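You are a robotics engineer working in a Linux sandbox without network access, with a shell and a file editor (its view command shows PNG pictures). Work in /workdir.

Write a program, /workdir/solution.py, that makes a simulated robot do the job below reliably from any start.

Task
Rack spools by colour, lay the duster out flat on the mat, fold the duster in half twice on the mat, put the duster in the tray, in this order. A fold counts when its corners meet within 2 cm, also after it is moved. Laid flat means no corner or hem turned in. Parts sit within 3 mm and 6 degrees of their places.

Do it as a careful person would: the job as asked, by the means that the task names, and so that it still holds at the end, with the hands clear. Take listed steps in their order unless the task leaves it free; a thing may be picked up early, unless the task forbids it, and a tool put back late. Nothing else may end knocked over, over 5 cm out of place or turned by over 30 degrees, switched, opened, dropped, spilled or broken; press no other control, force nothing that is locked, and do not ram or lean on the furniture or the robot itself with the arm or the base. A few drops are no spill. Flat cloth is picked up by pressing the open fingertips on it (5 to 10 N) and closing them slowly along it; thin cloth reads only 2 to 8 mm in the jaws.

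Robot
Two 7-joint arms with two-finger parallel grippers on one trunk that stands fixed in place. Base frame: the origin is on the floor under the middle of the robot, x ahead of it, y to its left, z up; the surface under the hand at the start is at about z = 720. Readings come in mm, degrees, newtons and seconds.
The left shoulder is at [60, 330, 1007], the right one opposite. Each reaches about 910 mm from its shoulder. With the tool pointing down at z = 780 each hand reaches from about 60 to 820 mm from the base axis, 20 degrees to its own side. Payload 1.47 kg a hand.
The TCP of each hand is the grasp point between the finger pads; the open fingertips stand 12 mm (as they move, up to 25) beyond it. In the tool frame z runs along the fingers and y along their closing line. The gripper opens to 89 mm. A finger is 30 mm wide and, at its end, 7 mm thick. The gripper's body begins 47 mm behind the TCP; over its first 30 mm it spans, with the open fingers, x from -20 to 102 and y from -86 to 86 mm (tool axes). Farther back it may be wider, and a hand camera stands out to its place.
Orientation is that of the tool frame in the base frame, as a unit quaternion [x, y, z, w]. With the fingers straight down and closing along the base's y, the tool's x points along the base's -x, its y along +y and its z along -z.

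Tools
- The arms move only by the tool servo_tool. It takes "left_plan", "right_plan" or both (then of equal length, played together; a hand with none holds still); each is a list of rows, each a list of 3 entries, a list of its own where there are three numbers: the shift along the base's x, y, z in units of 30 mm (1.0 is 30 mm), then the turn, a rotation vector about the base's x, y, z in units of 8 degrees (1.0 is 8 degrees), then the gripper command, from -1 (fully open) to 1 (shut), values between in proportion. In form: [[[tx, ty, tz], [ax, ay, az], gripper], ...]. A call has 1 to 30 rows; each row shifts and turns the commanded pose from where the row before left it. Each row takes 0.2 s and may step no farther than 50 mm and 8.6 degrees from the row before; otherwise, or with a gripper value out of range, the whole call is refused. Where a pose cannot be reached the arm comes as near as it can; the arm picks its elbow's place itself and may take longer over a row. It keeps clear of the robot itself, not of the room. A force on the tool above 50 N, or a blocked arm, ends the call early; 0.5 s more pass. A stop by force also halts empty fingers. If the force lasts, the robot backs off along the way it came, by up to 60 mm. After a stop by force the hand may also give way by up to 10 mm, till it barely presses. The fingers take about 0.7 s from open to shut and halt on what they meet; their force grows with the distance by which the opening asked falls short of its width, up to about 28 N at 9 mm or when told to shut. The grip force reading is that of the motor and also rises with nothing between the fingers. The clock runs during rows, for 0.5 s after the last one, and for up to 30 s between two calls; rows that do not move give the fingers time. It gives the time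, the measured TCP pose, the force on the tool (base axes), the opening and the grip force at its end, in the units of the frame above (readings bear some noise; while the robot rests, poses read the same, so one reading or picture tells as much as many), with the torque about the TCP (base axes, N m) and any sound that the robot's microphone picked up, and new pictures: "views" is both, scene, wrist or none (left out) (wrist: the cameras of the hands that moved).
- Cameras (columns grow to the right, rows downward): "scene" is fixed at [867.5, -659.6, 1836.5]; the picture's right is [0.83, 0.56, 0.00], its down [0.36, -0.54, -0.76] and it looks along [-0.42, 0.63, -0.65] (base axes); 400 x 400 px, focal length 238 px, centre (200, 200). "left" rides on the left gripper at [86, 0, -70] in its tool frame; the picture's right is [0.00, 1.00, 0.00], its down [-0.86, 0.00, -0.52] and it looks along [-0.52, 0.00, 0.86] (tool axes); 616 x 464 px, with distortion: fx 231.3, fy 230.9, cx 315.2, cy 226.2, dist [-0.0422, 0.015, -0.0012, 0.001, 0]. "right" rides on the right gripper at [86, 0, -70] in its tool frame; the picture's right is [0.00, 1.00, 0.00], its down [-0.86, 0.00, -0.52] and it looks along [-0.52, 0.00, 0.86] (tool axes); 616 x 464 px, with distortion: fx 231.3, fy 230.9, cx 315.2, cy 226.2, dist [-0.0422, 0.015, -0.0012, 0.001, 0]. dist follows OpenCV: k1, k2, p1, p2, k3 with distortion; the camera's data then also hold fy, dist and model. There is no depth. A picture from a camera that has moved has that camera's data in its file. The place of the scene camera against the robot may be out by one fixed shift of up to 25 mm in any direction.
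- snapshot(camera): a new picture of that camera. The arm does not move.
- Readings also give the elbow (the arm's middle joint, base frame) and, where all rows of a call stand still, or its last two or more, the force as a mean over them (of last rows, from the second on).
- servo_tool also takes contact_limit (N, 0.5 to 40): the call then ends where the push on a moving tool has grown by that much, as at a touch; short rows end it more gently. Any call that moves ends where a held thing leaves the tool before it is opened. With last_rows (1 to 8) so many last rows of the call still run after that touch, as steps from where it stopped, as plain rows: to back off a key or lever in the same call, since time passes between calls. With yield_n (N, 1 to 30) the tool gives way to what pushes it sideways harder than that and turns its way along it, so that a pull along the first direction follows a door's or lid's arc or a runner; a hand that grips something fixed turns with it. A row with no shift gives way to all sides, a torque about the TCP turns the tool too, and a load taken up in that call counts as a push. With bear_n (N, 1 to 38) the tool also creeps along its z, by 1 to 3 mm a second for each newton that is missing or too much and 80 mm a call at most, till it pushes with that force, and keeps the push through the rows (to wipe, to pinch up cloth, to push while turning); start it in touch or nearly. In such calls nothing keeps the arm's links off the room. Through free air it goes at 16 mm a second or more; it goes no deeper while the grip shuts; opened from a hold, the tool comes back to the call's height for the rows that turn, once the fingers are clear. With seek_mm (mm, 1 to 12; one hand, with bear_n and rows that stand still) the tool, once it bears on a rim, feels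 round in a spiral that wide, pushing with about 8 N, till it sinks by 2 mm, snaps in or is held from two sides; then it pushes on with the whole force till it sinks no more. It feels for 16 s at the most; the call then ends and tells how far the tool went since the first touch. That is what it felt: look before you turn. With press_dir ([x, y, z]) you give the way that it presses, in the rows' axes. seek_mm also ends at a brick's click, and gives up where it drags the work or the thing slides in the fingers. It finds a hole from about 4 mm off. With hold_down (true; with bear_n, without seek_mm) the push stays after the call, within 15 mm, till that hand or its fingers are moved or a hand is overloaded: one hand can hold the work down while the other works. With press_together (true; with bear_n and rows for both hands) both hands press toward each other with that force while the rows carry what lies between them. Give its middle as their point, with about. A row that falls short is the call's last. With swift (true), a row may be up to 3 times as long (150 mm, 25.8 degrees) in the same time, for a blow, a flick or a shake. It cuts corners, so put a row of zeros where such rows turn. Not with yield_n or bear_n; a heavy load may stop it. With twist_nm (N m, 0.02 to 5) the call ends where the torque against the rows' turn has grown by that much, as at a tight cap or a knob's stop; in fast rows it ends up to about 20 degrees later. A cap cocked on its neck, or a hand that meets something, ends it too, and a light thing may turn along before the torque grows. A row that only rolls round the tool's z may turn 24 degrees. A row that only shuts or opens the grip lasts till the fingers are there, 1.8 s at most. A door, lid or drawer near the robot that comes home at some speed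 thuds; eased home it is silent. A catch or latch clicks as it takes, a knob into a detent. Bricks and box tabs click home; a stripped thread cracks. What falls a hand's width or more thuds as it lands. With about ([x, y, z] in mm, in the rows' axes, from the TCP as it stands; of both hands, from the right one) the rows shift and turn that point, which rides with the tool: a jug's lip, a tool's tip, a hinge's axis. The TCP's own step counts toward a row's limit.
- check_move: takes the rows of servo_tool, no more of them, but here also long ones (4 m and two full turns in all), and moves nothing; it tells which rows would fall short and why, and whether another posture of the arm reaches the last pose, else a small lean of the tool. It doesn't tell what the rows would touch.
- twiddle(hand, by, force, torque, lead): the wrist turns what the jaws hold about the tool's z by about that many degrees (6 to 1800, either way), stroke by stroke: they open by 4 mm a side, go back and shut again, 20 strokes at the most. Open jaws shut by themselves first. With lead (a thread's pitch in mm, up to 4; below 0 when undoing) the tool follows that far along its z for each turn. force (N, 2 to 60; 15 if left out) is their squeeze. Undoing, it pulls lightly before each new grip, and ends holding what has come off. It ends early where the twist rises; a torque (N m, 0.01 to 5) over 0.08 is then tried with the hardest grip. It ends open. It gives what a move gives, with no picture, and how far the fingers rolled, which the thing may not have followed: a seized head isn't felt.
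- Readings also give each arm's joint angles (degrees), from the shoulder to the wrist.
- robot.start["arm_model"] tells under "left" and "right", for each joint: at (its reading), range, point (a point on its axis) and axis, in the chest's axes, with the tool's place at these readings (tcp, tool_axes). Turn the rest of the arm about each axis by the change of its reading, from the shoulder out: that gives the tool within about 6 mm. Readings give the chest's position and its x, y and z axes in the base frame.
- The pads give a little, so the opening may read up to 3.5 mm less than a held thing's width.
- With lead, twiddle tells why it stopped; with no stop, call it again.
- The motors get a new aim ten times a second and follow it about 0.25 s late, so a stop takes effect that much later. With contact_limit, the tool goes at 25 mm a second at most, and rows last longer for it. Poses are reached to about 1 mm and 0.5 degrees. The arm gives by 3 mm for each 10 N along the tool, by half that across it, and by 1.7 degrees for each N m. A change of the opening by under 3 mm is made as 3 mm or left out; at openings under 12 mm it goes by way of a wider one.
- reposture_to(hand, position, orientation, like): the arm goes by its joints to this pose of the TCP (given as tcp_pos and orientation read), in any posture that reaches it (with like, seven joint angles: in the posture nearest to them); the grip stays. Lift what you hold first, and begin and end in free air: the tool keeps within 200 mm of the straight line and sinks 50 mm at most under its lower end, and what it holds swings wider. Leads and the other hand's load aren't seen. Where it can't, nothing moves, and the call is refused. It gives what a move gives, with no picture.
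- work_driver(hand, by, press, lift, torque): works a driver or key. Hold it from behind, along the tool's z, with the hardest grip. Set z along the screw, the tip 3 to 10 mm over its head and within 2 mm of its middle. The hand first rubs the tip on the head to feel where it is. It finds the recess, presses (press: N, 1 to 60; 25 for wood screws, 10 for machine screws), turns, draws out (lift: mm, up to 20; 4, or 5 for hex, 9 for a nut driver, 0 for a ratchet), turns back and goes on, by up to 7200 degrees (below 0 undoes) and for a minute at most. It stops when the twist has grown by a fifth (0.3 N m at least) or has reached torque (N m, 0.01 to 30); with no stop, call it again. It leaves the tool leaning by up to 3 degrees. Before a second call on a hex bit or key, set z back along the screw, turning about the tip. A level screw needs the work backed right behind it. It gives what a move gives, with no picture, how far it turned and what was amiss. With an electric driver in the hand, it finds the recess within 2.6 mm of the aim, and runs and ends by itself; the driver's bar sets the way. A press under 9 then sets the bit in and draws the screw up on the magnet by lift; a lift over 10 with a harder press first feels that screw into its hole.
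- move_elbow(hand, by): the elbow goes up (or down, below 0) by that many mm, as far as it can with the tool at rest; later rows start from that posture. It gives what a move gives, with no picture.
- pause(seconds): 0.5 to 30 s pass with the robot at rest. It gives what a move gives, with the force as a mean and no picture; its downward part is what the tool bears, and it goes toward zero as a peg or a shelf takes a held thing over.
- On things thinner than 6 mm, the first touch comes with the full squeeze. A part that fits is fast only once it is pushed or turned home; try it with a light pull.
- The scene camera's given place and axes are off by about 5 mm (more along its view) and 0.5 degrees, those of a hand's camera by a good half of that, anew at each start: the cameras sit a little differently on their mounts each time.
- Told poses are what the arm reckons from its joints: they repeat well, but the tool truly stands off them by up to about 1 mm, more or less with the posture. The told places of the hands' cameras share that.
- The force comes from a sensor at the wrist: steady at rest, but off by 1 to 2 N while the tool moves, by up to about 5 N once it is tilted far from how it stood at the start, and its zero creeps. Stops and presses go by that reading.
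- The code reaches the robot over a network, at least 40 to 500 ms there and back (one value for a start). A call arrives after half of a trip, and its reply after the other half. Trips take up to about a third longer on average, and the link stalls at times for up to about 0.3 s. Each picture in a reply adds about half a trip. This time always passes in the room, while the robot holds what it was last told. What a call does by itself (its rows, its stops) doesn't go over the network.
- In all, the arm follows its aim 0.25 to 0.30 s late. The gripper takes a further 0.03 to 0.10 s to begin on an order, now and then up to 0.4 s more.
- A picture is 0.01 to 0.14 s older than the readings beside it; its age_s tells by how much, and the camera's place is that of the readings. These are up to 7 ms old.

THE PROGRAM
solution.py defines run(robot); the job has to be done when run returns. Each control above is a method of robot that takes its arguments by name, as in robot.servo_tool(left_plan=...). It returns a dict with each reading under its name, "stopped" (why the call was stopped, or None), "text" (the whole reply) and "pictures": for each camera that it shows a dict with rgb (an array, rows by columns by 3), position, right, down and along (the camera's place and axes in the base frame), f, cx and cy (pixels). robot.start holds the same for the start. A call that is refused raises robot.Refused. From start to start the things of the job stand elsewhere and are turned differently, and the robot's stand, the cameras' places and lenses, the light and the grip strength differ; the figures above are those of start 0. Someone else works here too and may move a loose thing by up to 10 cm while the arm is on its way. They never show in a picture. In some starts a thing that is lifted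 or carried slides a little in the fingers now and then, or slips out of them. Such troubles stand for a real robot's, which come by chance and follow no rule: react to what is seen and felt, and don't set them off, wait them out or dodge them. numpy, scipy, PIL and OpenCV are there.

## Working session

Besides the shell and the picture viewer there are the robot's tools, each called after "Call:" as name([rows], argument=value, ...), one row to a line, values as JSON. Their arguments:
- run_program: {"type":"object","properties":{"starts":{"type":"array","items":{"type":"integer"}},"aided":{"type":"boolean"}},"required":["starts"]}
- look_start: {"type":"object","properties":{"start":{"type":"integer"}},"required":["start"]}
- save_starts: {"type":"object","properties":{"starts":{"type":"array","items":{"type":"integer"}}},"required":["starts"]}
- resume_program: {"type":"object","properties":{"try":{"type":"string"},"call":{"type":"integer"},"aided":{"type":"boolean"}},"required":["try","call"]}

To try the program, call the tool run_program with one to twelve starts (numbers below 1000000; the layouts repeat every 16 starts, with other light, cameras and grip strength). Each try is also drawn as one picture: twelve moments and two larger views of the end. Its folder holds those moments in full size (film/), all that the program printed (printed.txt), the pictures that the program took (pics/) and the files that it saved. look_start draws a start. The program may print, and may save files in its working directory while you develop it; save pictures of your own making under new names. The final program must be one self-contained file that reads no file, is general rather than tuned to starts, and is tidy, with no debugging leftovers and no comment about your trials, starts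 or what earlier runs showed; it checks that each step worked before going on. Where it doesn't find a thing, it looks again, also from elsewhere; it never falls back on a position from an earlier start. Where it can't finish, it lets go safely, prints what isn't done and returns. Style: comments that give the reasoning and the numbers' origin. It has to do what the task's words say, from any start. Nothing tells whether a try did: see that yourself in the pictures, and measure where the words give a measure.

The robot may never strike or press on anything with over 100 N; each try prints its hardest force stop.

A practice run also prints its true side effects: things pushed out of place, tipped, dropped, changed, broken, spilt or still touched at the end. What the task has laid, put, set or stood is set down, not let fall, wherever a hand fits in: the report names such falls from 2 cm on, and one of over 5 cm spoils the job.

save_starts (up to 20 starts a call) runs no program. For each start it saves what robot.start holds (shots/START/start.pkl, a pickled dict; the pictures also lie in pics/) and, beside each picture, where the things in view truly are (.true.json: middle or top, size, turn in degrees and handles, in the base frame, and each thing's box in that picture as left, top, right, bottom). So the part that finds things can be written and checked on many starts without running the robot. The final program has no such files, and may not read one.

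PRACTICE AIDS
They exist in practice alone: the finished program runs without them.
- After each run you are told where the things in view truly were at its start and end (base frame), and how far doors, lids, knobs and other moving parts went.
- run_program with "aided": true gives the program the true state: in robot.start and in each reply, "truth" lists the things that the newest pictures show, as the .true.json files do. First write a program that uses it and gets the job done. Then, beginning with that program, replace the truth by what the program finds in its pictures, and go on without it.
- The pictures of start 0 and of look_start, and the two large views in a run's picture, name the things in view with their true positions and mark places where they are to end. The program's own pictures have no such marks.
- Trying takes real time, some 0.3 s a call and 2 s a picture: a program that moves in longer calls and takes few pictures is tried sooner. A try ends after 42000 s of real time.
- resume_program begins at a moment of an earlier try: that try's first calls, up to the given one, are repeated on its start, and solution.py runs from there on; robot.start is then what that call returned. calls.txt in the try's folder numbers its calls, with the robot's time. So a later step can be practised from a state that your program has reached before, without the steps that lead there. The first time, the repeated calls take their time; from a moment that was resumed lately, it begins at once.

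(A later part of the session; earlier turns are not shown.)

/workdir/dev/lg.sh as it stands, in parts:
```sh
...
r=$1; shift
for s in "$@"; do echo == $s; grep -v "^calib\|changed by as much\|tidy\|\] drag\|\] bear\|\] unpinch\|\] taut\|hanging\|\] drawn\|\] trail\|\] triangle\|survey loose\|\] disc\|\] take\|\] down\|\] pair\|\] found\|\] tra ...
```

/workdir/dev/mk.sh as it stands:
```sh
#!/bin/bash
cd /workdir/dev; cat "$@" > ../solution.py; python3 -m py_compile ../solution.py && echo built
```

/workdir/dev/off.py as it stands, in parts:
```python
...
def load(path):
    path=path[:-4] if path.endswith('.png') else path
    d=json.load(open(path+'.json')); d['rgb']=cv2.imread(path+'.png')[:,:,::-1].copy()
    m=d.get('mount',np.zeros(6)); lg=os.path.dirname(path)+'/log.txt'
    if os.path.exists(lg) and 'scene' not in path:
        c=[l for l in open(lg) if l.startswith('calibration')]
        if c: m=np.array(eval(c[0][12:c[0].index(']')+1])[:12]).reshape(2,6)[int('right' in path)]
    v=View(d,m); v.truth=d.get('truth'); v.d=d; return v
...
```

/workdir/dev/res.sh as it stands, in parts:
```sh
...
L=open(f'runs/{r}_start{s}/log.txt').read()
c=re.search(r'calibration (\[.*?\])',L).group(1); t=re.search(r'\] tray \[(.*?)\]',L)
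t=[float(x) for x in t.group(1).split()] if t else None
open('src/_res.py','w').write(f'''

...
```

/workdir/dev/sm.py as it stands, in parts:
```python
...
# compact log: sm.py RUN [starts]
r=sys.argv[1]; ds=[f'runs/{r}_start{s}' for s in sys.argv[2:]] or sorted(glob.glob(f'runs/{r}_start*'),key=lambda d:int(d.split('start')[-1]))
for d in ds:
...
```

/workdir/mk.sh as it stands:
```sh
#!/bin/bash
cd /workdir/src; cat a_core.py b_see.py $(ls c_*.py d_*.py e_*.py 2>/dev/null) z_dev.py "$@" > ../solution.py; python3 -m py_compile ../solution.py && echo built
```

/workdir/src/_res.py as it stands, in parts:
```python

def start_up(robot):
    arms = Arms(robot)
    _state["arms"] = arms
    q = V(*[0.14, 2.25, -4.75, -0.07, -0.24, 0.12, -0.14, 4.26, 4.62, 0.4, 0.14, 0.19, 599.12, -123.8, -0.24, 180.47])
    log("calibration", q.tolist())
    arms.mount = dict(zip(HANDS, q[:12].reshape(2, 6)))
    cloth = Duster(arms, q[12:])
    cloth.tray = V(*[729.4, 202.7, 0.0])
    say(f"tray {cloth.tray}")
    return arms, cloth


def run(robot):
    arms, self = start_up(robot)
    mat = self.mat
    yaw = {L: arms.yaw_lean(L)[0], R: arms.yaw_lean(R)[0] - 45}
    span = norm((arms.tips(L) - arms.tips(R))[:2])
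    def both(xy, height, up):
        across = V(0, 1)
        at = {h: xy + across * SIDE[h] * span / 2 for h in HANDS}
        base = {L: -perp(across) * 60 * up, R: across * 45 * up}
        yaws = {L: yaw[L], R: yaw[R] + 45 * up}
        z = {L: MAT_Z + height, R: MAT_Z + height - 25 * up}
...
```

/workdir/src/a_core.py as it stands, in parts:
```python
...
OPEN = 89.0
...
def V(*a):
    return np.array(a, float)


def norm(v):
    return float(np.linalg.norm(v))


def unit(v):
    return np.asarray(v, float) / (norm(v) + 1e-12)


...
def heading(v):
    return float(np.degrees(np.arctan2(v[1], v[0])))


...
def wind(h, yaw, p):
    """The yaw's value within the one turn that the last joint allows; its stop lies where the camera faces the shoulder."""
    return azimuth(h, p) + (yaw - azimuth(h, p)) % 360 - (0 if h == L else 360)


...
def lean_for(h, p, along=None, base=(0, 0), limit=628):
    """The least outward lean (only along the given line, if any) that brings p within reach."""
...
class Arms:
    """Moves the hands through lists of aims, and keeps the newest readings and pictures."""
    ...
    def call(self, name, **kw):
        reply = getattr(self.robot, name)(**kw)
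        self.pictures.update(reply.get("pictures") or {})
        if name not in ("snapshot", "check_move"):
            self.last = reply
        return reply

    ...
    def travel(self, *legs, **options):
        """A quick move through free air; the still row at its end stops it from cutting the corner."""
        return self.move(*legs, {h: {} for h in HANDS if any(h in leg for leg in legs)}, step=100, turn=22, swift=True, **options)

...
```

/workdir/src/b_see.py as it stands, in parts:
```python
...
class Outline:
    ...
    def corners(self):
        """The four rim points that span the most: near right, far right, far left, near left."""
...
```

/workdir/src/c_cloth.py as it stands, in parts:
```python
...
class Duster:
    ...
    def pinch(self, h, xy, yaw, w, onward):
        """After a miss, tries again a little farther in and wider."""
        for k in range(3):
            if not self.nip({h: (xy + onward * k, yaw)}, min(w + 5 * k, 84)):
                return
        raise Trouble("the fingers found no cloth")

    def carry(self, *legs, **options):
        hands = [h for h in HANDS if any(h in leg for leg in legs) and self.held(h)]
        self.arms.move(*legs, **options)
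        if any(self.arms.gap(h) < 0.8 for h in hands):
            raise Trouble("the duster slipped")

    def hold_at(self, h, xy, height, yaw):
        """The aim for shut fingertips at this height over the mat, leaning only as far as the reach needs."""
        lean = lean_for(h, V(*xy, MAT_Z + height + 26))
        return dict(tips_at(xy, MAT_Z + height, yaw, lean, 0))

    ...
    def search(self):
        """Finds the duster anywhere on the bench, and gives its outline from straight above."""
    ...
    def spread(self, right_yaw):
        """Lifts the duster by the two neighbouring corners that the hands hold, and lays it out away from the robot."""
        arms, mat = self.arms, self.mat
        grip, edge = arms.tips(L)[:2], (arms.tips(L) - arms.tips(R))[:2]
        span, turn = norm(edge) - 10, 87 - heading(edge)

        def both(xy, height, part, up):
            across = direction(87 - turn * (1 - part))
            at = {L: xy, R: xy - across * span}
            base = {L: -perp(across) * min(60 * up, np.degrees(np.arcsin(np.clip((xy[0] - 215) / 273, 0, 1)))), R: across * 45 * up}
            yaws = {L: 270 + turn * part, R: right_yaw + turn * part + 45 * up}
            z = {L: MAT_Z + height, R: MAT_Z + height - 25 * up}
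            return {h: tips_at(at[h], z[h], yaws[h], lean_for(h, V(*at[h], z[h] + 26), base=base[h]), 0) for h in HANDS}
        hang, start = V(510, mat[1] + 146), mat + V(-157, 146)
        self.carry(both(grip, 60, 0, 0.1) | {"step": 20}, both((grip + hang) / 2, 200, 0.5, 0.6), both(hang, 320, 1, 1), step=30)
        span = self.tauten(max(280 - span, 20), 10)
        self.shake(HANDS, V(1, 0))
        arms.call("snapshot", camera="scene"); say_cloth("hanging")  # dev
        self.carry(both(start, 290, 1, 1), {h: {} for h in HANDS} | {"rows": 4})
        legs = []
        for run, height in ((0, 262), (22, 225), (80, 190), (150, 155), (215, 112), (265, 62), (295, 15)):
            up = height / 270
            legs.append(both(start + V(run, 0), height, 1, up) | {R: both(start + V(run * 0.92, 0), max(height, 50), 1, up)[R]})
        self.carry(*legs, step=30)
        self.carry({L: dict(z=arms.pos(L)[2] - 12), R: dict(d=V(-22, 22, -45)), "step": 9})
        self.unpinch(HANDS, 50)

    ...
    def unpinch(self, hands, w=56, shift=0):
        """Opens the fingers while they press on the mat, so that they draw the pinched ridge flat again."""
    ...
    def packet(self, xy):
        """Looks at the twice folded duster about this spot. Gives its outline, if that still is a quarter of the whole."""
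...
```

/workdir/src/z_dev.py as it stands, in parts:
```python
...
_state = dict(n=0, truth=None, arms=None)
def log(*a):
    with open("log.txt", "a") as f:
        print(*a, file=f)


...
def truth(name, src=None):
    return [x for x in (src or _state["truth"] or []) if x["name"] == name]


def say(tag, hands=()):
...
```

View /workdir/dev/v/a.png

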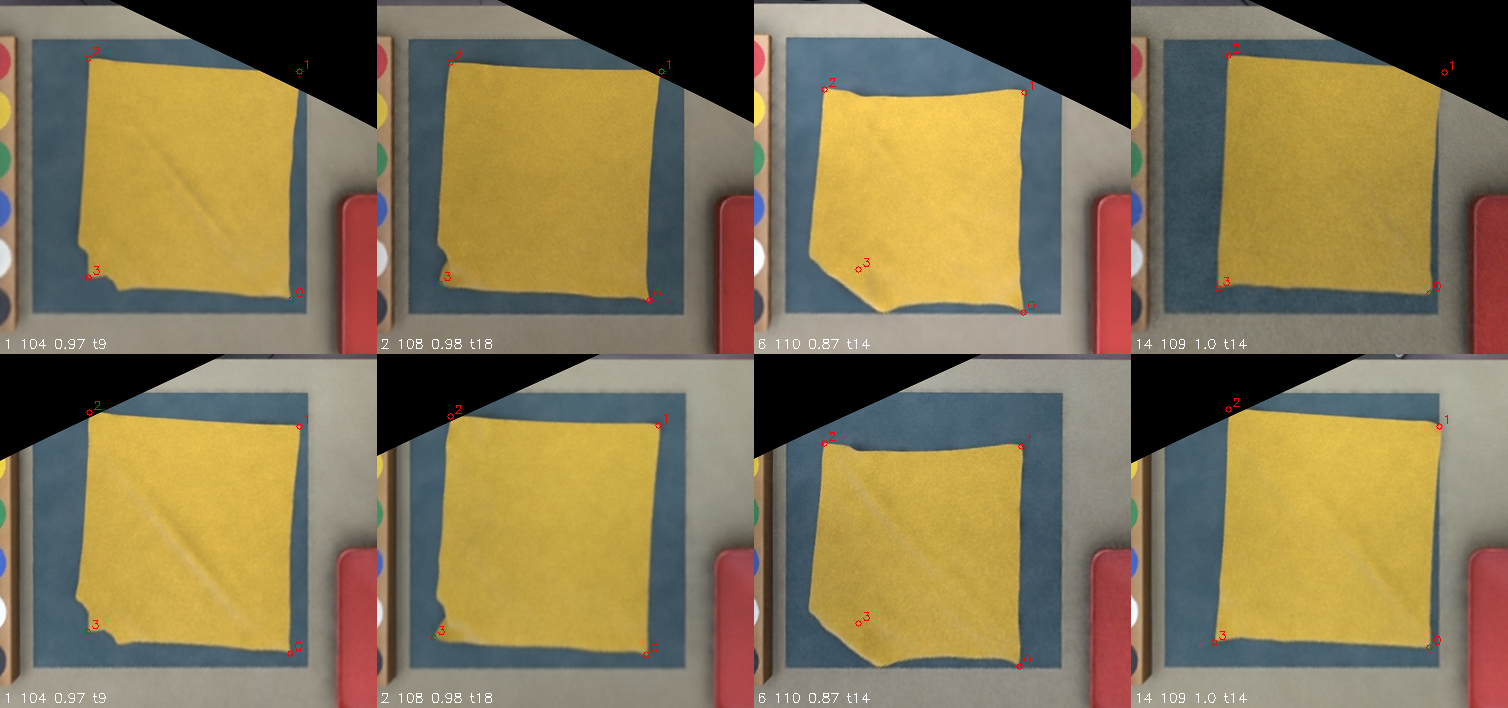

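```bash
cd /workdir && for s in 0 3 5 7 8 13 10 4; do echo "== $s"; grep -E "LOOK|fold 1|packet" runs/072_start$s/log.txt | tail -4 | sed -E 's/ t=[0-9]+//; s/LOOK smooth//; s/area [0-9.]+ //' | cut -c1-150; done
cat dev/tray.py
```

```text
== 0
[73]  1 open 1.0 top 729 [[738,199,724],[443,191,724],[452,-85,724],[750,-75,724]]
[81] fold 1 open 0.5 top 749 [[480,197,725],[472,198,724],[469,-79,725],[475,-74,724]]
[88] packet [140. 152.] fill 0.98 open 0.27 top 739 [[469,-72,731],[471,-73,730],[472,-81,725],[475,-74,724]]
[99] packet [143. 152.] fill 0.92 open 0.25 top 755 [[671,275,733],[678,274,733],[678,261,726],[679,265,725]]
== 3
[69]  1 open 1.0 top 731 [[654,138,731],[360,151,724],[352,-126,724],[648,-135,725]]
[77] fold 1 open 0.49 top 749 [[374,148,724],[368,146,724],[368,-130,724],[369,-125,724]]
[84] packet [140. 152.] fill 0.97 open 0.26 top 738 [[371,-129,735],[372,-123,731],[371,-132,724],[369,-125,724]]
[95] packet [140. 156.] fill 0.89 open 0.25 top 755 [[562,239,736],[565,236,734],[564,226,725],[562,229,725]]
== 5
[102]  7 open 0.99 top 735 [[757,229,735],[466,241,724],[459,-34,724],[754,-43,726]]
[110] fold 1 open 0.5 top 747 [[466,246,724],[466,247,724],[463,-29,724],[465,-25,724]]
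[117] packet [137. 150.] fill 0.97 open 0.25 top 742 [[466,-27,734],[468,-6,728],[466,-31,724],[466,-25,724]]
[128] packet [140. 152.] fill 0.88 open 0.25 top 749 [[659,337,736],[661,339,732],[661,323,727],[660,328,725]]
== 7
[74]  1 open 0.98 top 735 [[654,185,732],[361,185,724],[369,-84,724],[657,-88,731]]
[82] fold 1 open 0.49 top 746 [[365,195,724],[363,196,724],[365,-74,727],[366,-78,724]]
[89] packet [138. 152.] fill 0.98 open 0.25 top 738 [[368,-77,736],[371,-75,729],[370,-79,724],[365,-78,724]]
[100] packet [141. 159.] fill 0.86 open 0.25 top 756 [[550,300,735],[553,297,728],[543,297,725],[534,300,725]]
== 8
[68]  1 open 0.99 top 733 [[751,191,733],[460,199,724],[456,-74,724],[750,-81,724]]
[76] fold 1 open 0.49 top 749 [[471,196,724],[469,194,724],[468,-80,725],[472,-78,724]]
[83] packet [137. 151.] fill 0.98 open 0.26 top 736 [[467,-77,733],[472,-74,728],[472,-82,725],[472,-78,724]]
[94] packet [150. 152.] fill 0.92 open 0.26 top 751 [[661,291,736],[669,288,731],[669,268,728],[669,269,727]]
== 13
[73]  2 open 0.99 top 742 [[699,237,742],[413,242,724],[413,-32,724],[708,-28,724]]
[81] fold 1 open 0.49 top 749 [[416,245,724],[417,244,725],[414,-30,726],[418,-26,725]]
[88] packet [140. 149.] fill 0.97 open 0.26 top 741 [[419,-30,739],[425,-28,731],[422,-36,724],[418,-26,724]]
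[99] packet [143. 147.] fill 0.90 open 0.25 top 753 [[616,331,737],[624,328,732],[620,319,725],[616,325,725]]
== 10
[67]  0 open 0.9 top 749 [[755,40,731],[482,35,724],[464,-235,728],[722,-196,724]]
[73]  1 open 0.99 top 730 [[750,44,730],[453,47,724],[455,-230,724],[749,-229,724]]
[81] fold 1 open 0.49 top 753 [[482,44,724],[472,40,724],[483,-234,725],[508,-223,724]]
[89] packet [156. 158.] fill 0.88 open 0.27 top 750 [[505,-241,732],[508,-234,728],[547,-258,724],[515,-227,724]]
== 4
[151]  7 open 0.96 top 741 [[638,190,730],[348,193,735],[332,-76,727],[593,-76,723]]
[159] fold 1 open 0.47 top 752 [[369,198,724],[369,176,737],[401,-81,730],[404,-52,729]]
[166] packet [156. 165.] fill 0.84 open 0.27 top 757 [[411,-65,737],[398,-11,740],[419,-91,737],[408,-56,724]]
[176] packet [167. 178.] fill 0.83 open 0.3 top 763 [[564,289,735],[569,304,726],[623,240,750],[567,245,729]]
exec(open('/workdir/dev/off.py').read())
# tray.py cols files : top views around the duster
T=[]
for f in files(sys.argv[2:]):
    v=load(f); d=tr(v,'duster')[0]
    pl=Plan(V(*d['centre'][:2]),125,728,0.7); im=pl.draw(v)[0]
    c=np.array(d['own_corners']); sp=np.linalg.norm(c[:,None]-c,axis=2).max()
    for i,p in enumerate(c): mark(im,pl,v.on_plane(v.pixels(p),728)[0],(0,0,255),txt=f'{i}')
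    cv2.putText(im,os.path.dirname(f).split('/')[-1]+' '+os.path.basename(f)[1:4]+f" spread {sp:.0f} top {d['top_z']:.0f}",(3,im.shape[0]-6),0,.45,(255,255,255),1)
    T.append(im)
show(T,int(sys.argv[1]))
```

```bash
cd /workdir && python3 dev/tray.py 4 072s0:88,99 072s3:84,95 072s5:117,128 072s7:89,100 072s8:83,94 072s10:89 072s4:166
```

```text
(no output)
```

View /workdir/dev/v/a.png

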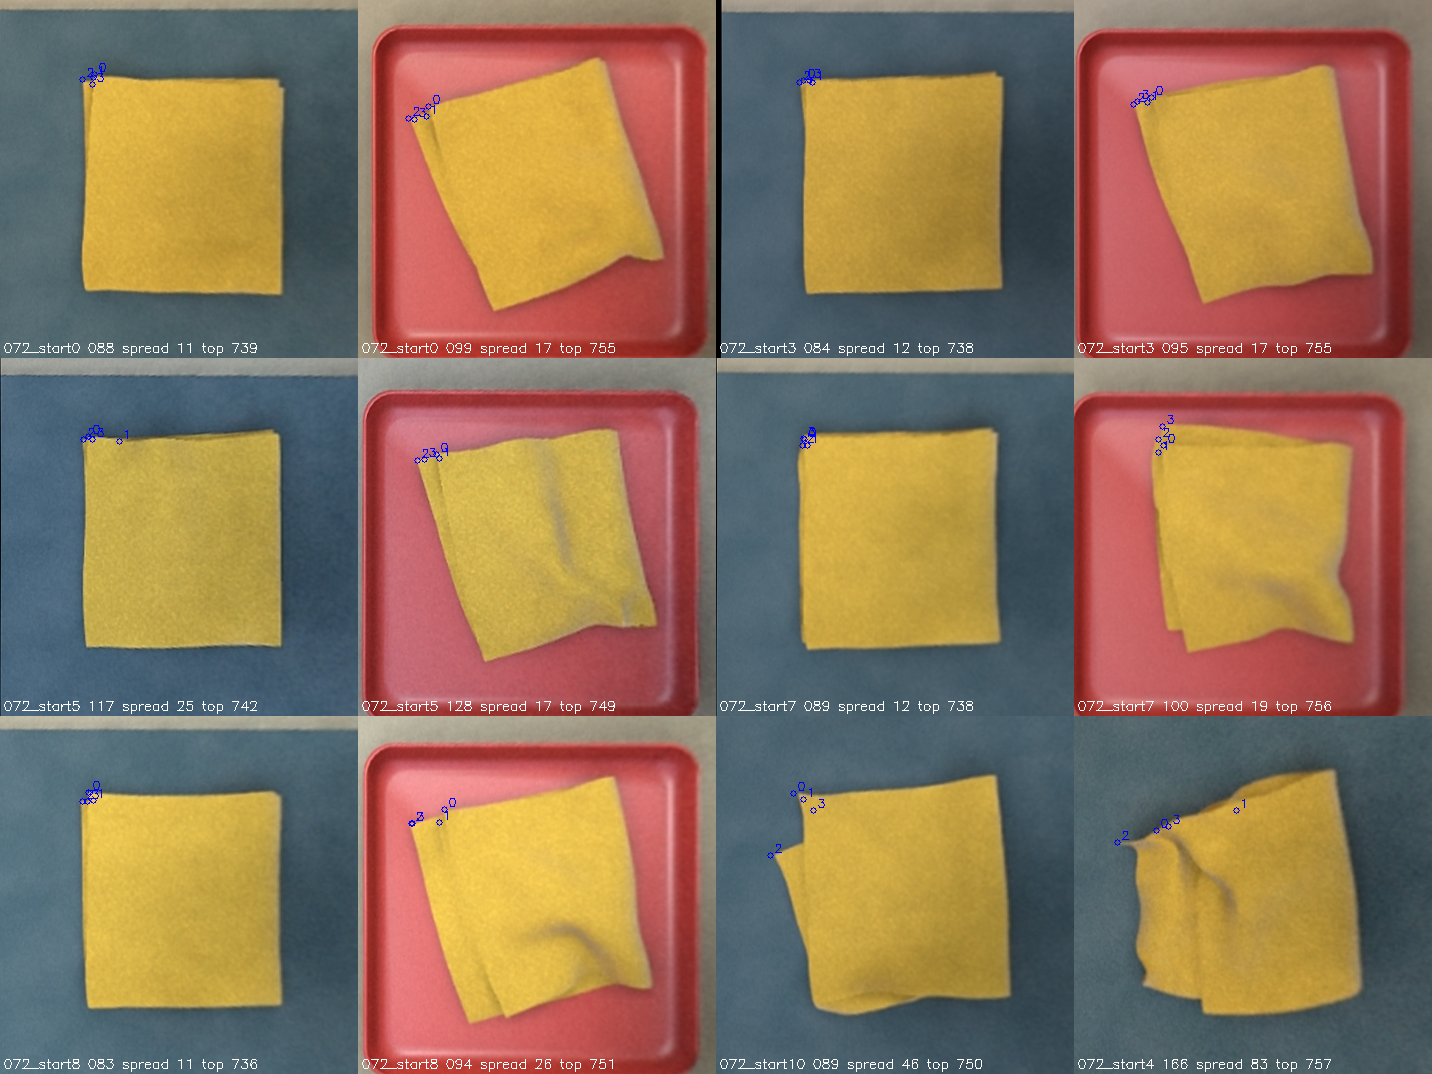

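```bash
cd /workdir && cat > dev/res2.sh <<'E'
#!/bin/bash
# res2.sh RUN body.py : solution for resume_program on any start of that run (calibration picked by the lens)
cd /workdir
python3 - "$@" <<'P'
import sys,re,glob,json
r,body=sys.argv[1:3]; T={}
for d in glob.glob(f'runs/{r}_start*'):
    L=open(d+'/log.txt').read()
    c=eval(re.search(r'calibration (\[.*?\])',L).group(1)); t=[float(x) for x in re.search(r'\] tray \[(.*?)\]',L).group(1).split()]
    T[json.load(open(sorted(glob.glob(d+'/p*_left.json'))[0]))['f']]=(c,t)
open('src/_res.py','w').write(f'''

def start_up(robot):
    arms = Arms(robot)
    _state["arms"] = arms
    f = arms.call("snapshot", camera="left")["pictures"]["left"]["f"]
    c, t = {T}[f]
    q = V(*c)
    log("calibration", q.tolist())
    arms.mount = dict(zip(HANDS, q[:12].reshape(2, 6)))
    cloth = Duster(arms, q[12:])
    cloth.tray = V(*t)
    say(f"tray {{cloth.tray}}")
    return arms, cloth


def K(tag):
    _state["arms"].call("snapshot", camera="scene")
    d = truth("duster")[0]
    c = np.array(d["own_corners"])
    say(f"* {{tag}} {{np.linalg.norm(c[:, None] - c, axis=2).max():.0f}} top{{d['top_z'] - 723:.0f}} " + str((c - c[np.argmin(c[:, 2])]).round().astype(int).tolist()).replace(" ", ""))
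'''+open(body).read())
P
./mk.sh _res.py
E
chmod +x dev/res2.sh
cat > dev/b1.py <<'E'


def run(robot):
    arms, self = start_up(robot)
    o = self.packet(self.mat + V(-80, -35))
    K("before")
    q = o.corners()
    way = unit(q[2] - q[0])
    spot = q[2] - way * 22
    yaw = wind(L, heading(-way), spot)
    p = V(*(q[2] + V(60, -200)), 830)
    arms.travel({R: dict(p=V(*p[:2], 900), yaw=wind(R, 110, p) , lean=lean_for(R, p), w=OPEN)})
    self.pinch(L, spot, yaw, 84, -way * 2)
    K("pinched")
    arms.call("snapshot", camera="right")
    path = unit(self.tray[:2] - o.centre)
    goal = self.tray[:2] + unit(path + 0.2 * way) * (norm(q[2] - q[0]) / 2 - 20)
    run = norm(goal - spot)
    for left, height in ((run - 20, 45), (run - 120, 45), (160, 45), (70, 45), (20, 22), (0, 5)):
        self.carry({L: self.hold_at(L, goal + (spot - goal) * min(left / run, 1), height, yaw)}, step=15)
        K(f"left{left:.0f}")
        if left > 200:
            arms.call("snapshot", camera="right")
    self.unpinch([L], 70)
    K("unpinched")
    try:
        self.packet(self.tray[:2])
    except Trouble:
        pass
E
dev/res2.sh 072 dev/b1.py; grep -n "packet" runs/072_start8/log.txt | cut -c1-40; sed -n '80,85p' runs/072_start8/calls.txt | cut -c1-150
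```

```text
built
36:[83 t=235] packet [137. 151.] fill 0.
39:[94 t=267] packet [150. 152.] fill 0.
80 226.4 s servo_tool
81 229.8 s servo_tool
82 231.9 s servo_tool
83 234.8 s servo_tool
84 237.7 s servo_tool
85 239.3 s servo_tool
```

Call:
resume_program(try="072_start8", call=83, aided=true)

```text
start 8: the program ran to its end; ended at 274 s after 31 calls; force stops 0; side effects: none; picture: runs/073_start8/film.png
truly, at the start (base frame, mm): spool middle [644.0, -417.0, 746.0], turned -157.0 degrees; spool middle [454.0, -283.0, 746.0], turned 86.0 degrees; spool middle [756.0, -411.0, 746.0], turned -52.0 degrees; spool middle [586.0, -322.0, 746.0], turned -12.0 degrees; spool middle [454.0, -362.0, 746.0], turned -89.0 degrees; spool middle [745.0, -305.0, 746.0], turned 12.0 degrees; duster middle [458.0, 367.0, 737.0], its own corners [[512.0, 455.0, 721.0], [474.0, 385.0, 721.0], [469.0, 346.0, 742.0], [512.0, 395.0, 721.0]], 29% lying open; mat top [600.0, 25.0, 723.0], turned -90.0 degrees; duster tray top [730.0, 350.0, 724.0], turned -90.0 degrees; spool rack middle [605.0, -205.0, 749.0], turned -90.0 degrees; tray middle [730.0, 350.0, 731.0], turned -90.0 degrees
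truly, at the end (base frame, mm): spool middle [644.0, -417.0, 746.0], turned -157.0 degrees; spool middle [454.0, -283.0, 746.0], turned 86.0 degrees; spool middle [756.0, -411.0, 746.0], turned -52.0 degrees; spool middle [586.0, -322.0, 746.0], turned -12.0 degrees; spool middle [454.0, -362.0, 746.0], turned -89.0 degrees; spool middle [745.0, -305.0, 746.0], turned 12.0 degrees; duster middle [605.0, 313.0, 733.0], its own corners [[542.0, 259.0, 731.0], [548.0, 249.0, 728.0], [550.0, 235.0, 721.0], [551.0, 238.0, 721.0]], 24% lying open; mat top [600.0, 25.0, 723.0], turned -90.0 degrees; duster tray top [721.0, 356.0, 724.0], turned -90.0 degrees; spool rack middle [605.0, -205.0, 749.0], turned -90.0 degrees; tray middle [721.0, 356.0, 731.0], turned -90.0 degrees; magnifying glass middle [785.0, 672.0, 729.0], turned -70.0 degrees
```

Call:
resume_program(try="072_start7", call=89, aided=true)

```text
start 7: the program ran to its end; ended at 268 s after 31 calls; force stops 0; side effects: none; picture: runs/074_start7/film.png
truly, at the start (base frame, mm): spool middle [483.0, -452.0, 746.0], turned 108.0 degrees; spool middle [353.0, -293.0, 746.0], turned 57.0 degrees; spool middle [713.0, -294.0, 746.0], turned 6.0 degrees; spool middle [509.0, -341.0, 746.0], turned 80.0 degrees; spool middle [339.0, -384.0, 746.0], turned -34.0 degrees; spool middle [633.0, -335.0, 746.0], turned -97.0 degrees; duster middle [392.0, 336.0, 736.0], its own corners [[381.0, 451.0, 721.0], [368.0, 342.0, 721.0], [392.0, 291.0, 771.0], [406.0, 389.0, 721.0]], 31% lying open; mat top [500.0, 25.0, 723.0], turned -90.0 degrees; duster tray top [630.0, 350.0, 724.0], turned -90.0 degrees; spool rack middle [505.0, -205.0, 749.0], turned -90.0 degrees; tray middle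 [630.0, 350.0, 731.0], turned -90.0 degrees
truly, at the end (base frame, mm): spool middle [483.0, -452.0, 746.0], turned 108.0 degrees; spool middle [353.0, -293.0, 746.0], turned 57.0 degrees; spool middle [713.0, -294.0, 746.0], turned 6.0 degrees; spool middle [509.0, -341.0, 746.0], turned 80.0 degrees; spool middle [339.0, -384.0, 746.0], turned -34.0 degrees; spool middle [633.0, -335.0, 746.0], turned -97.0 degrees; duster middle [619.0, 310.0, 731.0], its own corners [[554.0, 252.0, 744.0], [557.0, 249.0, 739.0], [554.0, 242.0, 741.0], [552.0, 241.0, 740.0]], 25% lying open; mat top [500.0, 25.0, 723.0], turned -90.0 degrees; duster tray top [630.0, 350.0, 724.0], turned -90.0 degrees; spool rack middle [505.0, -205.0, 749.0], turned -90.0 degrees; tray middle [630.0, 350.0, 731.0], turned -90.0 degrees; magnifying glass middle [685.0, 672.0, 729.0], turned -70.0 degrees; mug middle [815.0, 642.0, 767.0], turned -50.0 degrees
```

```bash
cd /workdir; for d in runs/073_start8 runs/074_start7; do echo "== $d"; grep -vE "calibration" $d/log.txt | sed -E 's/ t=[0-9]+//' | cut -c1-170; done; cat dev/mont.py; ls runs/073_start8/*.png
```

```text
== runs/073_start8
[2] tray [629.6 300.8   0. ]
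[4] packet [138. 151.] fill 0.97 area 20.3 open 0.26 top 740 [[470,-71,736],[471,-70,731],[474,-81,724],[478,-77,724]]
[5] * before 16 top17 [[-4,10,12],[-3,11,7],[0,0,0],[4,4,0]]
[10] pinch w84 | l [605, 45, 748] y224 l0,0 F[-1.0, 2.1, 6.9] g2.5
[11] * pinched 14 top36 [[-3,8,8],[-3,6,6],[-3,-4,1],[0,0,0]]
[14] * left313 12 top74 [[-4,7,3],[-3,7,2],[-1,-4,1],[0,0,0]]
[17] * left213 12 top79 [[-5,7,3],[-5,7,2],[-1,-4,1],[0,0,0]]
[20] * left160 13 top78 [[-6,8,3],[-5,7,2],[-2,-4,1],[0,0,0]]
[22] * left70 13 top78 [[-6,8,2],[-5,7,2],[-1,-4,1],[0,0,0]]
[24] * left20 16 top59 [[-7,12,5],[-5,10,3],[-2,-3,2],[0,0,0]]
[26] * left0 28 top43 [[-10,25,8],[-2,14,6],[0,0,0],[1,3,0]]
[27] bear | l [656, 374, 749] y223 l-0,0 F[0.3, 0.2, 2.4] g2.5
[28] unpinch | l [656, 375, 742] y224 l0,0 F[0.1, 0.0, 1.1] g70.0
[30] * unpinched 27 top34 [[-8,24,10],[-2,14,7],[0,0,0],[1,3,0]]
[31] packet [141. 146.] fill 0.90 area 18.5 open 0.24 top 757 [[542,259,731],[548,249,728],[550,235,721],[551,238,721]]
== runs/074_start7
[2] tray [629.6 300.8   0. ]
[4] packet [136. 149.] fill 0.98 area 19.8 open 0.25 top 738 [[368,-77,736],[371,-75,729],[370,-79,724],[365,-78,724]]
[5] * before 12 top15 [[-2,2,12],[1,4,5],[0,0,0],[-5,1,0]]
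[10] pinch w84 | l [494, 38, 748] y224 l0,-1 F[2.6, -2.7, 6.7] g4.0
[11] * pinched 9 top40 [[4,7,5],[7,5,2],[4,-1,1],[0,0,0]]
[14] * left351 13 top77 [[6,8,8],[6,5,2],[4,0,1],[0,0,0]]
[17] * left251 12 top82 [[6,7,8],[6,5,2],[4,-1,1],[0,0,0]]
[20] * left160 13 top81 [[7,7,8],[7,6,2],[4,0,1],[0,0,0]]
[22] * left70 20 top83 [[10,5,16],[8,6,4],[4,0,1],[0,0,0]]
[24] * left20 11 top60 [[0,7,9],[4,7,7],[2,1,1],[0,0,0]]
[26] * left0 10 top45 [[-5,1,2],[0,0,0],[-4,-7,2],[-6,-8,1]]
[27] bear | l [672, 364, 750] y223 l0,-0 F[0.0, 0.1, 1.8] g3.6
[28] unpinch | l [671, 364, 745] y223 l0,-0 F[0.3, 0.0, 0.8] g70.0
[30] * unpinched 12 top30 [[-3,3,5],[0,0,0],[-3,-7,2],[-5,-8,1]]
[31] packet [135. 152.] fill 0.91 area 18.6 open 0.25 top 753 [[554,252,744],[557,249,739],[554,242,741],[552,241,740]]
import sys,cv2,numpy as np,glob,os
# mont.py out cols scale files...
out,cols,sc=sys.argv[1],int(sys.argv[2]),float(sys.argv[3])
fs=sys.argv[4:]
W,H=int(616*sc),int(464*sc)
t=[]
for f in fs:
    im=cv2.imread(f); k=min(W/im.shape[1],H/im.shape[0]); im=cv2.resize(im,None,fx=k,fy=k,interpolation=cv2.INTER_AREA if k<1 else cv2.INTER_CUBIC)
    c=np.zeros((H,W,3),np.uint8); c[:min(H,im.shape[0]),:min(W,im.shape[1])]=im[:H,:W]
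    p=f.split('/')
    cv2.putText(c,(p[1][:14]+' ' if len(p)>2 else '')+os.path.basename(f)[:-4],(3,H-6),0,.45,(0,255,255),1); t.append(c)
while len(t)%cols: t.append(np.zeros((H,W,3),np.uint8))
cv2.imwrite('/workdir/dev/v/'+out+'.png',np.vstack([np.hstack(t[i:i+cols]) for i in range(0,len(t),cols)]))
runs/073_start8/film.png
runs/073_start8/p002_left.png
runs/073_start8/p003_left.png
runs/073_start8/p004_left.png
runs/073_start8/p005_scene.png
runs/073_start8/p011_scene.png
runs/073_start8/p012_right.png
runs/073_start8/p014_scene.png
runs/073_start8/p015_right.png
runs/073_start8/p017_scene.png
runs/073_start8/p018_right.png
runs/073_start8/p020_scene.png
runs/073_start8/p022_scene.png
runs/073_start8/p024_scene.png
runs/073_start8/p026_scene.png
runs/073_start8/p030_scene.png
runs/073_start8/p031_left.png
```

```bash
cd /workdir && python3 - <<'P'
import glob,json
for d in sorted(glob.glob('runs/072_start*')):
    j=json.load(open(sorted(glob.glob(d+'/p*_left.json'))[0])); print(d[-7:],j['f'],j['cx'],j['cy'],[round(x) for x in j['position']],end=' | ')
P
python3 - <<'P'
s=open('/workdir/dev/res2.sh').read()
s=s.replace("""    T[json.load(open(sorted(glob.glob(d+'/p*_left.json'))[0]))['f']]=(c,t)""","""    T[int(d.split('start')[-1])]=(c,t,json.load(open(sorted(glob.glob(d+'/p*_left.json'))[0]))['truth'])
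def key(tr): return [x['centre'][:2] for x in tr if x['name']=='spool']
T=[(c,t,key(tr)) for c,t,tr in T.values()]""")
s=s.replace("""    f = arms.call("snapshot", camera="left")["pictures"]["left"]["f"]
    c, t = {T}[f]""","""    arms.call("snapshot", camera="scene")
    now = [x["centre"][:2] for x in truth("spool")]
    c, t, _ = min({T}, key=lambda e: np.median([min([norm(V(*a) - b) for a in now]) for b in e[2]] or [999]))""")
open('/workdir/dev/res2.sh','w').write(s)
P
python3 - <<'P'
import glob,json
for d in sorted(glob.glob('/workdir/runs/072_start*')):
    tr=json.load(open(sorted(glob.glob(d+'/p*_left.json'))[0]))['truth']; print(len([x for x in tr if x['name']=='spool']),end=' ')
P
python3 dev/mont.py a 3 0.8 runs/073_start8/p01[258]_right.png runs/074_start7/p01[258]_right.png
```

```text
_start0 231.3 315.2 226.2 [394, 196, 1200] | _start1 231.3 315.2 226.2 [394, 197, 1200] | start10 231.3 315.2 226.2 [394, 198, 1200] | start13 231.3 315.2 226.2 [396, 196, 1199] | start14 231.3 315.2 226.2 [393, 197, 1200] | _start2 231.3 315.2 226.2 [393, 197, 1201] | _start3 231.3 315.2 226.2 [393, 197, 1200] | _start4 231.3 315.2 226.2 [395, 197, 1201] | _start5 231.3 315.2 226.2 [394, 195, 1200] | _start6 231.3 315.2 226.2 [393, 196, 1201] | _start7 231.3 315.2 226.2 [393, 196, 1200] | _start8 231.3 315.2 226.2 [394, 195, 1200] | 6 6 6 6 6 6 6 6 6 6 6 6 
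```

View /workdir/dev/v/a.png

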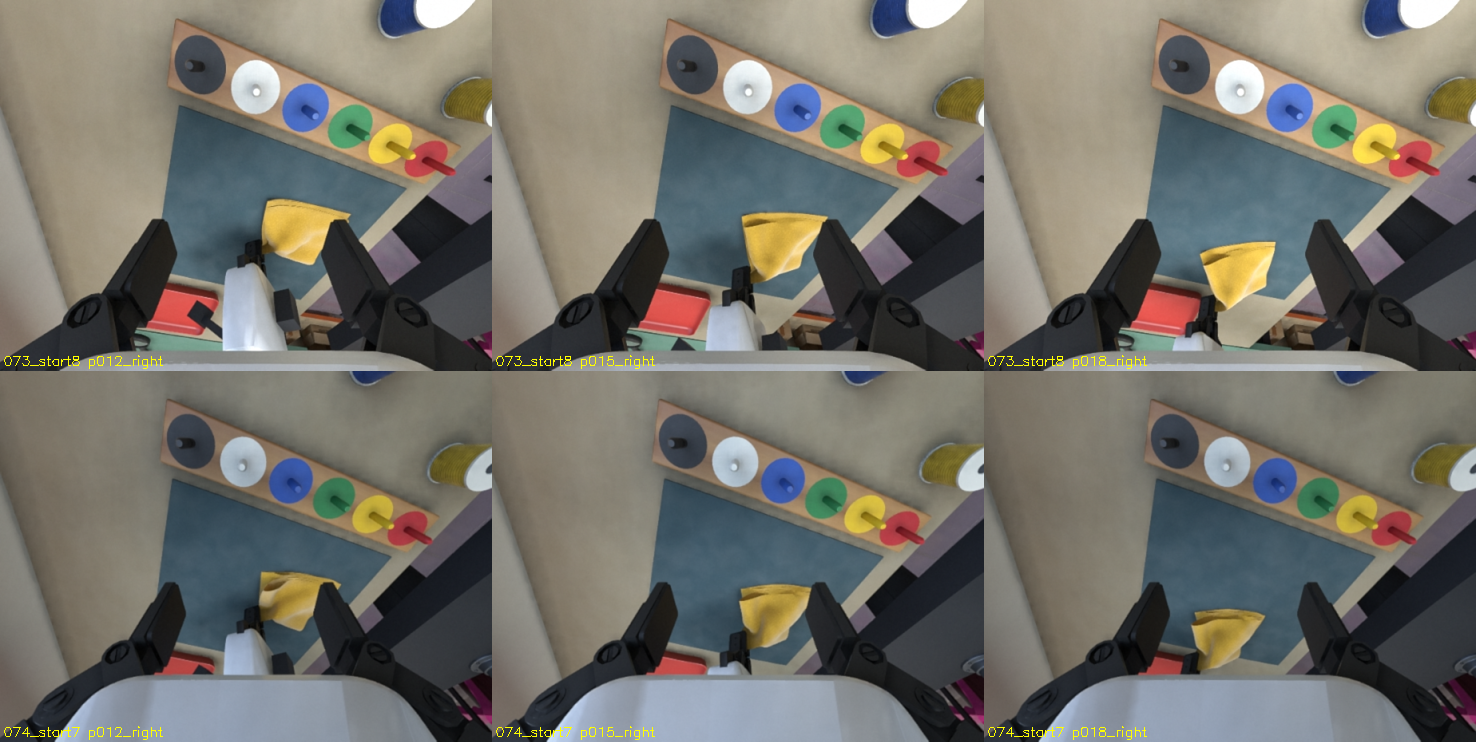

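```bash
cd /workdir && python3 - <<'P'
s=open('dev/b1.py').read()
s=s.replace('''    p = V(*(q[2] + V(60, -200)), 830)
    arms.travel({R: dict(p=V(*p[:2], 900), yaw=wind(R, 110, p) , lean=lean_for(R, p), w=OPEN)})
''','').replace('''    arms.call("snapshot", camera="right")
    path''','    path').replace('''        if left > 200:
            arms.call("snapshot", camera="right")
''','').replace("((run - 20, 45), (run - 120, 45), (160, 45), (70, 45), (20, 22), (0, 5))","((run - 20, 45), (160, 45), (70, 45), (45, 34), (20, 22), (0, 5))")
open('dev/b1.py','w').write(s)
P
dev/res2.sh 072 dev/b1.py
cat > dev/k.sh <<'E'
#!/bin/bash
for r in "$@"; do for d in runs/${r}_start*; do echo -n "== ${d##*/}:"; grep -E "\* |pinch w|packet|!|TROUBLE" $d/log.txt | sed -E 's/^\[[0-9]+ t=[0-9]+\] //; s/\* //; s/pinch w.* g/g/; s/ area.*//; s/packet/pk/' | cut -c1-100 | tr '\n' ';' | sed 's/;/; /g'; echo; done; done
E
chmod +x dev/k.sh
```

```text
built
```

Call:
resume_program(try="072_start8", call=83, aided=true)

```text
start 8: the program ran to its end; ended at 270 s after 26 calls; force stops 0; side effects: none; picture: runs/075_start8/film.png
truly, at the start (base frame, mm): spool middle [644.0, -417.0, 746.0], turned -157.0 degrees; spool middle [454.0, -283.0, 746.0], turned 86.0 degrees; spool middle [756.0, -411.0, 746.0], turned -52.0 degrees; spool middle [586.0, -322.0, 746.0], turned -12.0 degrees; spool middle [454.0, -362.0, 746.0], turned -89.0 degrees; spool middle [745.0, -305.0, 746.0], turned 12.0 degrees; duster middle [458.0, 367.0, 737.0], its own corners [[512.0, 455.0, 721.0], [474.0, 385.0, 721.0], [469.0, 346.0, 742.0], [512.0, 395.0, 721.0]], 29% lying open; mat top [600.0, 25.0, 723.0], turned -90.0 degrees; duster tray top [730.0, 350.0, 724.0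], turned -90.0 degrees; spool rack middle [605.0, -205.0, 749.0], turned -90.0 degrees; tray middle [730.0, 350.0, 731.0], turned -90.0 degrees
truly, at the end (base frame, mm): spool middle [644.0, -417.0, 746.0], turned -157.0 degrees; spool middle [454.0, -283.0, 746.0], turned 86.0 degrees; spool middle [756.0, -411.0, 746.0], turned -52.0 degrees; spool middle [586.0, -322.0, 746.0], turned -12.0 degrees; spool middle [454.0, -362.0, 746.0], turned -89.0 degrees; spool middle [745.0, -305.0, 746.0], turned 12.0 degrees; duster middle [705.0, 367.0, 729.0], its own corners [[647.0, 299.0, 736.0], [650.0, 295.0, 733.0], [657.0, 282.0, 725.0], [655.0, 283.0, 725.0]], 25% lying open; mat top [600.0, 25.0, 723.0], turned -90.0 degrees; duster tray top [716.0, 369.0, 724.0], turned -83.0 degrees; tray middle [716.0, 369.0, 731.0], turned -83.0 degrees; spool rack middle [605.0, -205.0, 749.0], turned -90.0 degrees; magnifying glass middle [785.0, 672.0, 729.0], turned -70.0 degrees; mug middle [915.0, 642.0, 767.0], turned -50.0 degrees
```

Call:
resume_program(try="072_start7", call=89, aided=true)

```text
start 7: the program ran to its end; ended at 264 s after 26 calls; force stops 0; side effects: none; picture: runs/076_start7/film.png
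truly, at the start (base frame, mm): spool middle [483.0, -452.0, 746.0], turned 108.0 degrees; spool middle [353.0, -293.0, 746.0], turned 57.0 degrees; spool middle [713.0, -294.0, 746.0], turned 6.0 degrees; spool middle [509.0, -341.0, 746.0], turned 80.0 degrees; spool middle [339.0, -384.0, 746.0], turned -34.0 degrees; spool middle [633.0, -335.0, 746.0], turned -97.0 degrees; duster middle [392.0, 336.0, 736.0], its own corners [[381.0, 451.0, 721.0], [368.0, 342.0, 721.0], [392.0, 291.0, 771.0], [406.0, 389.0, 721.0]], 31% lying open; mat top [500.0, 25.0, 723.0], turned -90.0 degrees; duster tray top [630.0, 350.0, 724.0], turned -90.0 degrees; spool rack middle [505.0, -205.0, 749.0], turned -90.0 degrees; tray middle [630.0, 350.0, 731.0], turned -90.0 degrees
truly, at the end (base frame, mm): spool middle [483.0, -452.0, 746.0], turned 108.0 degrees; spool middle [353.0, -293.0, 746.0], turned 57.0 degrees; spool middle [713.0, -294.0, 746.0], turned 6.0 degrees; spool middle [509.0, -341.0, 746.0], turned 80.0 degrees; spool middle [339.0, -384.0, 746.0], turned -34.0 degrees; spool middle [633.0, -335.0, 746.0], turned -97.0 degrees; duster middle [614.0, 358.0, 729.0], its own corners [[549.0, 300.0, 737.0], [553.0, 296.0, 730.0], [549.0, 289.0, 726.0], [547.0, 285.0, 725.0]], 26% lying open; mat top [500.0, 25.0, 723.0], turned -90.0 degrees; duster tray top [630.0, 350.0, 724.0], turned -90.0 degrees; tray middle [630.0, 350.0, 731.0], turned -90.0 degrees; spool rack middle [505.0, -205.0, 749.0], turned -90.0 degrees; magnifying glass middle [685.0, 672.0, 729.0], turned -70.0 degrees; mug middle [815.0, 642.0, 767.0], turned -50.0 degrees
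```

Call:
resume_program(try="072_start0", call=88, aided=true)

```text
start 0: the program ran to its end; ended at 286 s after 26 calls; force stops 0; side effects: none; picture: runs/077_start0/film.png
truly, at the start (base frame, mm): spool middle [555.0, -374.0, 746.0], turned -101.0 degrees; spool middle [434.0, -334.0, 746.0], turned -98.0 degrees; spool middle [573.0, -455.0, 746.0], turned 7.0 degrees; spool middle [548.0, -297.0, 746.0], turned 128.0 degrees; spool middle [487.0, -427.0, 746.0], turned 179.0 degrees; spool middle [679.0, -333.0, 746.0], turned 95.0 degrees; duster middle [516.0, 349.0, 737.0], its own corners [[547.0, 467.0, 721.0], [516.0, 372.0, 720.0], [438.0, 277.0, 721.0], [550.0, 338.0, 721.0]], 26% lying open; mat top [600.0, 25.0, 723.0], turned -90.0 degrees; duster tray top [730.0, 350.0, 724.0], turned -90.0 degrees; spool rack middle [605.0, -205.0, 749.0], turned -90.0 degrees
truly, at the end (base frame, mm): spool middle [555.0, -374.0, 746.0], turned -101.0 degrees; spool middle [434.0, -334.0, 746.0], turned -98.0 degrees; spool middle [573.0, -455.0, 746.0], turned 7.0 degrees; spool middle [548.0, -297.0, 746.0], turned 128.0 degrees; spool middle [487.0, -427.0, 746.0], turned 179.0 degrees; spool middle [679.0, -333.0, 746.0], turned 95.0 degrees; duster middle [710.0, 365.0, 728.0], its own corners [[659.0, 284.0, 731.0], [668.0, 282.0, 732.0], [671.0, 277.0, 726.0], [671.0, 280.0, 725.0]], 27% lying open; mat top [600.0, 25.0, 723.0], turned -90.0 degrees; duster tray top [716.0, 370.0, 724.0], turned -83.0 degrees; tray middle [716.0, 370.0, 731.0], turned -83.0 degrees; spool rack middle [605.0, -205.0, 749.0], turned -90.0 degrees; magnifying glass middle [785.0, 672.0, 729.0], turned -70.0 degrees; mug middle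 [915.0, 642.0, 767.0], turned -50.0 degrees
```

```bash
cd /workdir; dev/k.sh 075 076 077
```

```text
== 075_start8:pk [138. 152.] fill 0.97; before 16 top17 [[-4,10,12],[-3,11,7],[0,0,0],[4,4,0]]; g3.1; pinched 13 top40 [[-5,8,5],[-4,8,4],[-2,-4,1],[0,0,0]]; left392 13 top82 [[-4,10,3],[-4,10,2],[-1,-2,1],[0,0,0]]; left160 13 top86 [[-4,11,3],[-4,10,2],[1,-1,1],[0,0,0]]; left70 17 top86 [[-9,10,8],[-7,8,7],[0,-2,1],[0,0,0]]; left45 18 top76 [[-9,15,3],[-7,12,3],[0,0,0],[-2,1,0]]; left20 18 top63 [[-10,15,4],[-7,12,4],[0,0,0],[-2,1,0]]; left0 18 top45 [[-7,14,5],[-5,12,5],[2,-1,1],[0,0,0]]; unpinched 23 top23 [[-10,17,11],[-7,13,8],[0,0,0],[-2,1,0]]; pk [144. 152.] fill 0.92; 
== 076_start7:pk [137. 152.] fill 0.98; before 12 top15 [[-2,2,12],[1,4,5],[0,0,0],[-5,1,0]]; g4.3; pinched 11 top36 [[6,7,6],[7,5,2],[5,0,1],[0,0,0]]; left393 11 top75 [[5,9,5],[8,7,2],[5,1,1],[0,0,0]]; left160 12 top79 [[5,10,5],[8,7,2],[5,1,1],[0,0,0]]; left70 13 top80 [[-6,3,3],[0,0,0],[-2,-6,0],[-3,-9,0]]; left45 15 top69 [[-1,14,6],[5,11,4],[1,4,1],[0,0,0]]; left20 16 top56 [[-1,15,6],[5,12,4],[1,4,1],[0,0,0]]; left0 17 top41 [[-1,15,7],[5,12,4],[2,5,1],[0,0,0]]; unpinched 19 top25 [[2,15,12],[6,11,5],[2,4,1],[0,0,0]]; pk [144. 151.] fill 0.95; 
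== 077_start0:pk [140. 152.] fill 0.98; before 11 top16 [[-6,2,7],[-4,1,6],[-3,-7,1],[0,0,0]]; g3.1; pinched 11 top42 [[-6,3,7],[-3,3,6],[-2,-5,1],[0,0,0]]; left392 10 top77 [[-7,3,4],[-4,3,3],[-1,-4,1],[0,0,0]]; left160 9 top79 [[-7,2,3],[-4,2,2],[0,-4,1],[0,0,0]]; left70 18 top79 [[-14,5,10],[-5,4,9],[-2,-3,1],[0,0,0]]; left45 14 top69 [[-13,2,4],[-4,1,5],[-1,-1,6],[0,0,0]]; left20 13 top57 [[-11,3,5],[-3,1,6],[0,-3,1],[0,0,0]]; left0 15 top44 [[-12,4,6],[-3,2,7],[0,-3,1],[0,0,0]]; unpinched 15 top21 [[-12,4,6],[-3,2,7],[0,-3,1],[0,0,0]]; pk [143. 156.] fill 0.93; 
```

```bash
cd /workdir && cat > dev/b1.py <<'E'


def run(robot):
    arms, self = start_up(robot)
    o = self.packet(self.mat + V(-80, -35))
    q = o.corners()
    way = unit(q[2] - q[0])
    spot = q[2] - way * 22
    yaw = wind(L, heading(-way), spot)
    self.pinch(L, spot, yaw, 84, -way * 2)
    K("pinched")
    goal = self.tray[:2] + way * 70
    start = goal - way * 195
    self.carry({L: self.hold_at(L, spot + way * 10, 60, yaw)}, {L: self.hold_at(L, spot + way * 10, 225, yaw)}, step=20)
    K("hung")
    self.carry({L: self.hold_at(L, start, 225, yaw)}, {L: {}, "rows": 5}, step=20)
    K("over")
    arc = self.arc(178)
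    self.carry(*[{L: self.hold_at(L, start + way * run, height, yaw)} for run, height in arc[:4]], step=15)
    K("half")
    self.carry(*[{L: self.hold_at(L, start + way * run, height, yaw)} for run, height in arc[4:]], step=15)
    K("down")
    self.unpinch([L], 54)
    K("unpinched")
    try:
        self.packet(self.tray[:2])
    except Trouble:
        pass
E
dev/res2.sh 072 dev/b1.py
```

```text
built
```

Call:
resume_program(try="072_start8", call=83, aided=true)

```text
start 8: the program ran to its end; ended at 271 s after 21 calls; force stops 0; side effects: none; picture: runs/078_start8/film.png
truly, at the start (base frame, mm): spool middle [644.0, -417.0, 746.0], turned -157.0 degrees; spool middle [454.0, -283.0, 746.0], turned 86.0 degrees; spool middle [756.0, -411.0, 746.0], turned -52.0 degrees; spool middle [586.0, -322.0, 746.0], turned -12.0 degrees; spool middle [454.0, -362.0, 746.0], turned -89.0 degrees; spool middle [745.0, -305.0, 746.0], turned 12.0 degrees; duster middle [458.0, 367.0, 737.0], its own corners [[512.0, 455.0, 721.0], [474.0, 385.0, 721.0], [469.0, 346.0, 742.0], [512.0, 395.0, 721.0]], 29% lying open; mat top [600.0, 25.0, 723.0], turned -90.0 degrees; duster tray top [730.0, 350.0, 724.0], turned -90.0 degrees; spool rack middle [605.0, -205.0, 749.0], turned -90.0 degrees; tray middle [730.0, 350.0, 731.0], turned -90.0 degrees
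truly, at the end (base frame, mm): spool middle [644.0, -417.0, 746.0], turned -157.0 degrees; spool middle [454.0, -283.0, 746.0], turned 86.0 degrees; spool middle [756.0, -411.0, 746.0], turned -52.0 degrees; spool middle [586.0, -322.0, 746.0], turned -12.0 degrees; spool middle [454.0, -362.0, 746.0], turned -89.0 degrees; spool middle [745.0, -305.0, 746.0], turned 12.0 degrees; duster middle [717.0, 354.0, 736.0], its own corners [[654.0, 286.0, 737.0], [657.0, 284.0, 728.0], [652.0, 293.0, 725.0], [668.0, 282.0, 728.0]], 22% lying open; mat top [600.0, 25.0, 723.0], turned -90.0 degrees; duster tray top [721.0, 361.0, 724.0], turned -86.0 degrees; tray middle [721.0, 361.0, 731.0], turned -86.0 degrees; spool rack middle [605.0, -205.0, 749.0], turned -90.0 degrees; magnifying glass middle [785.0, 672.0, 729.0], turned -70.0 degrees; mug middle [915.0, 642.0, 767.0], turned -50.0 degrees
```

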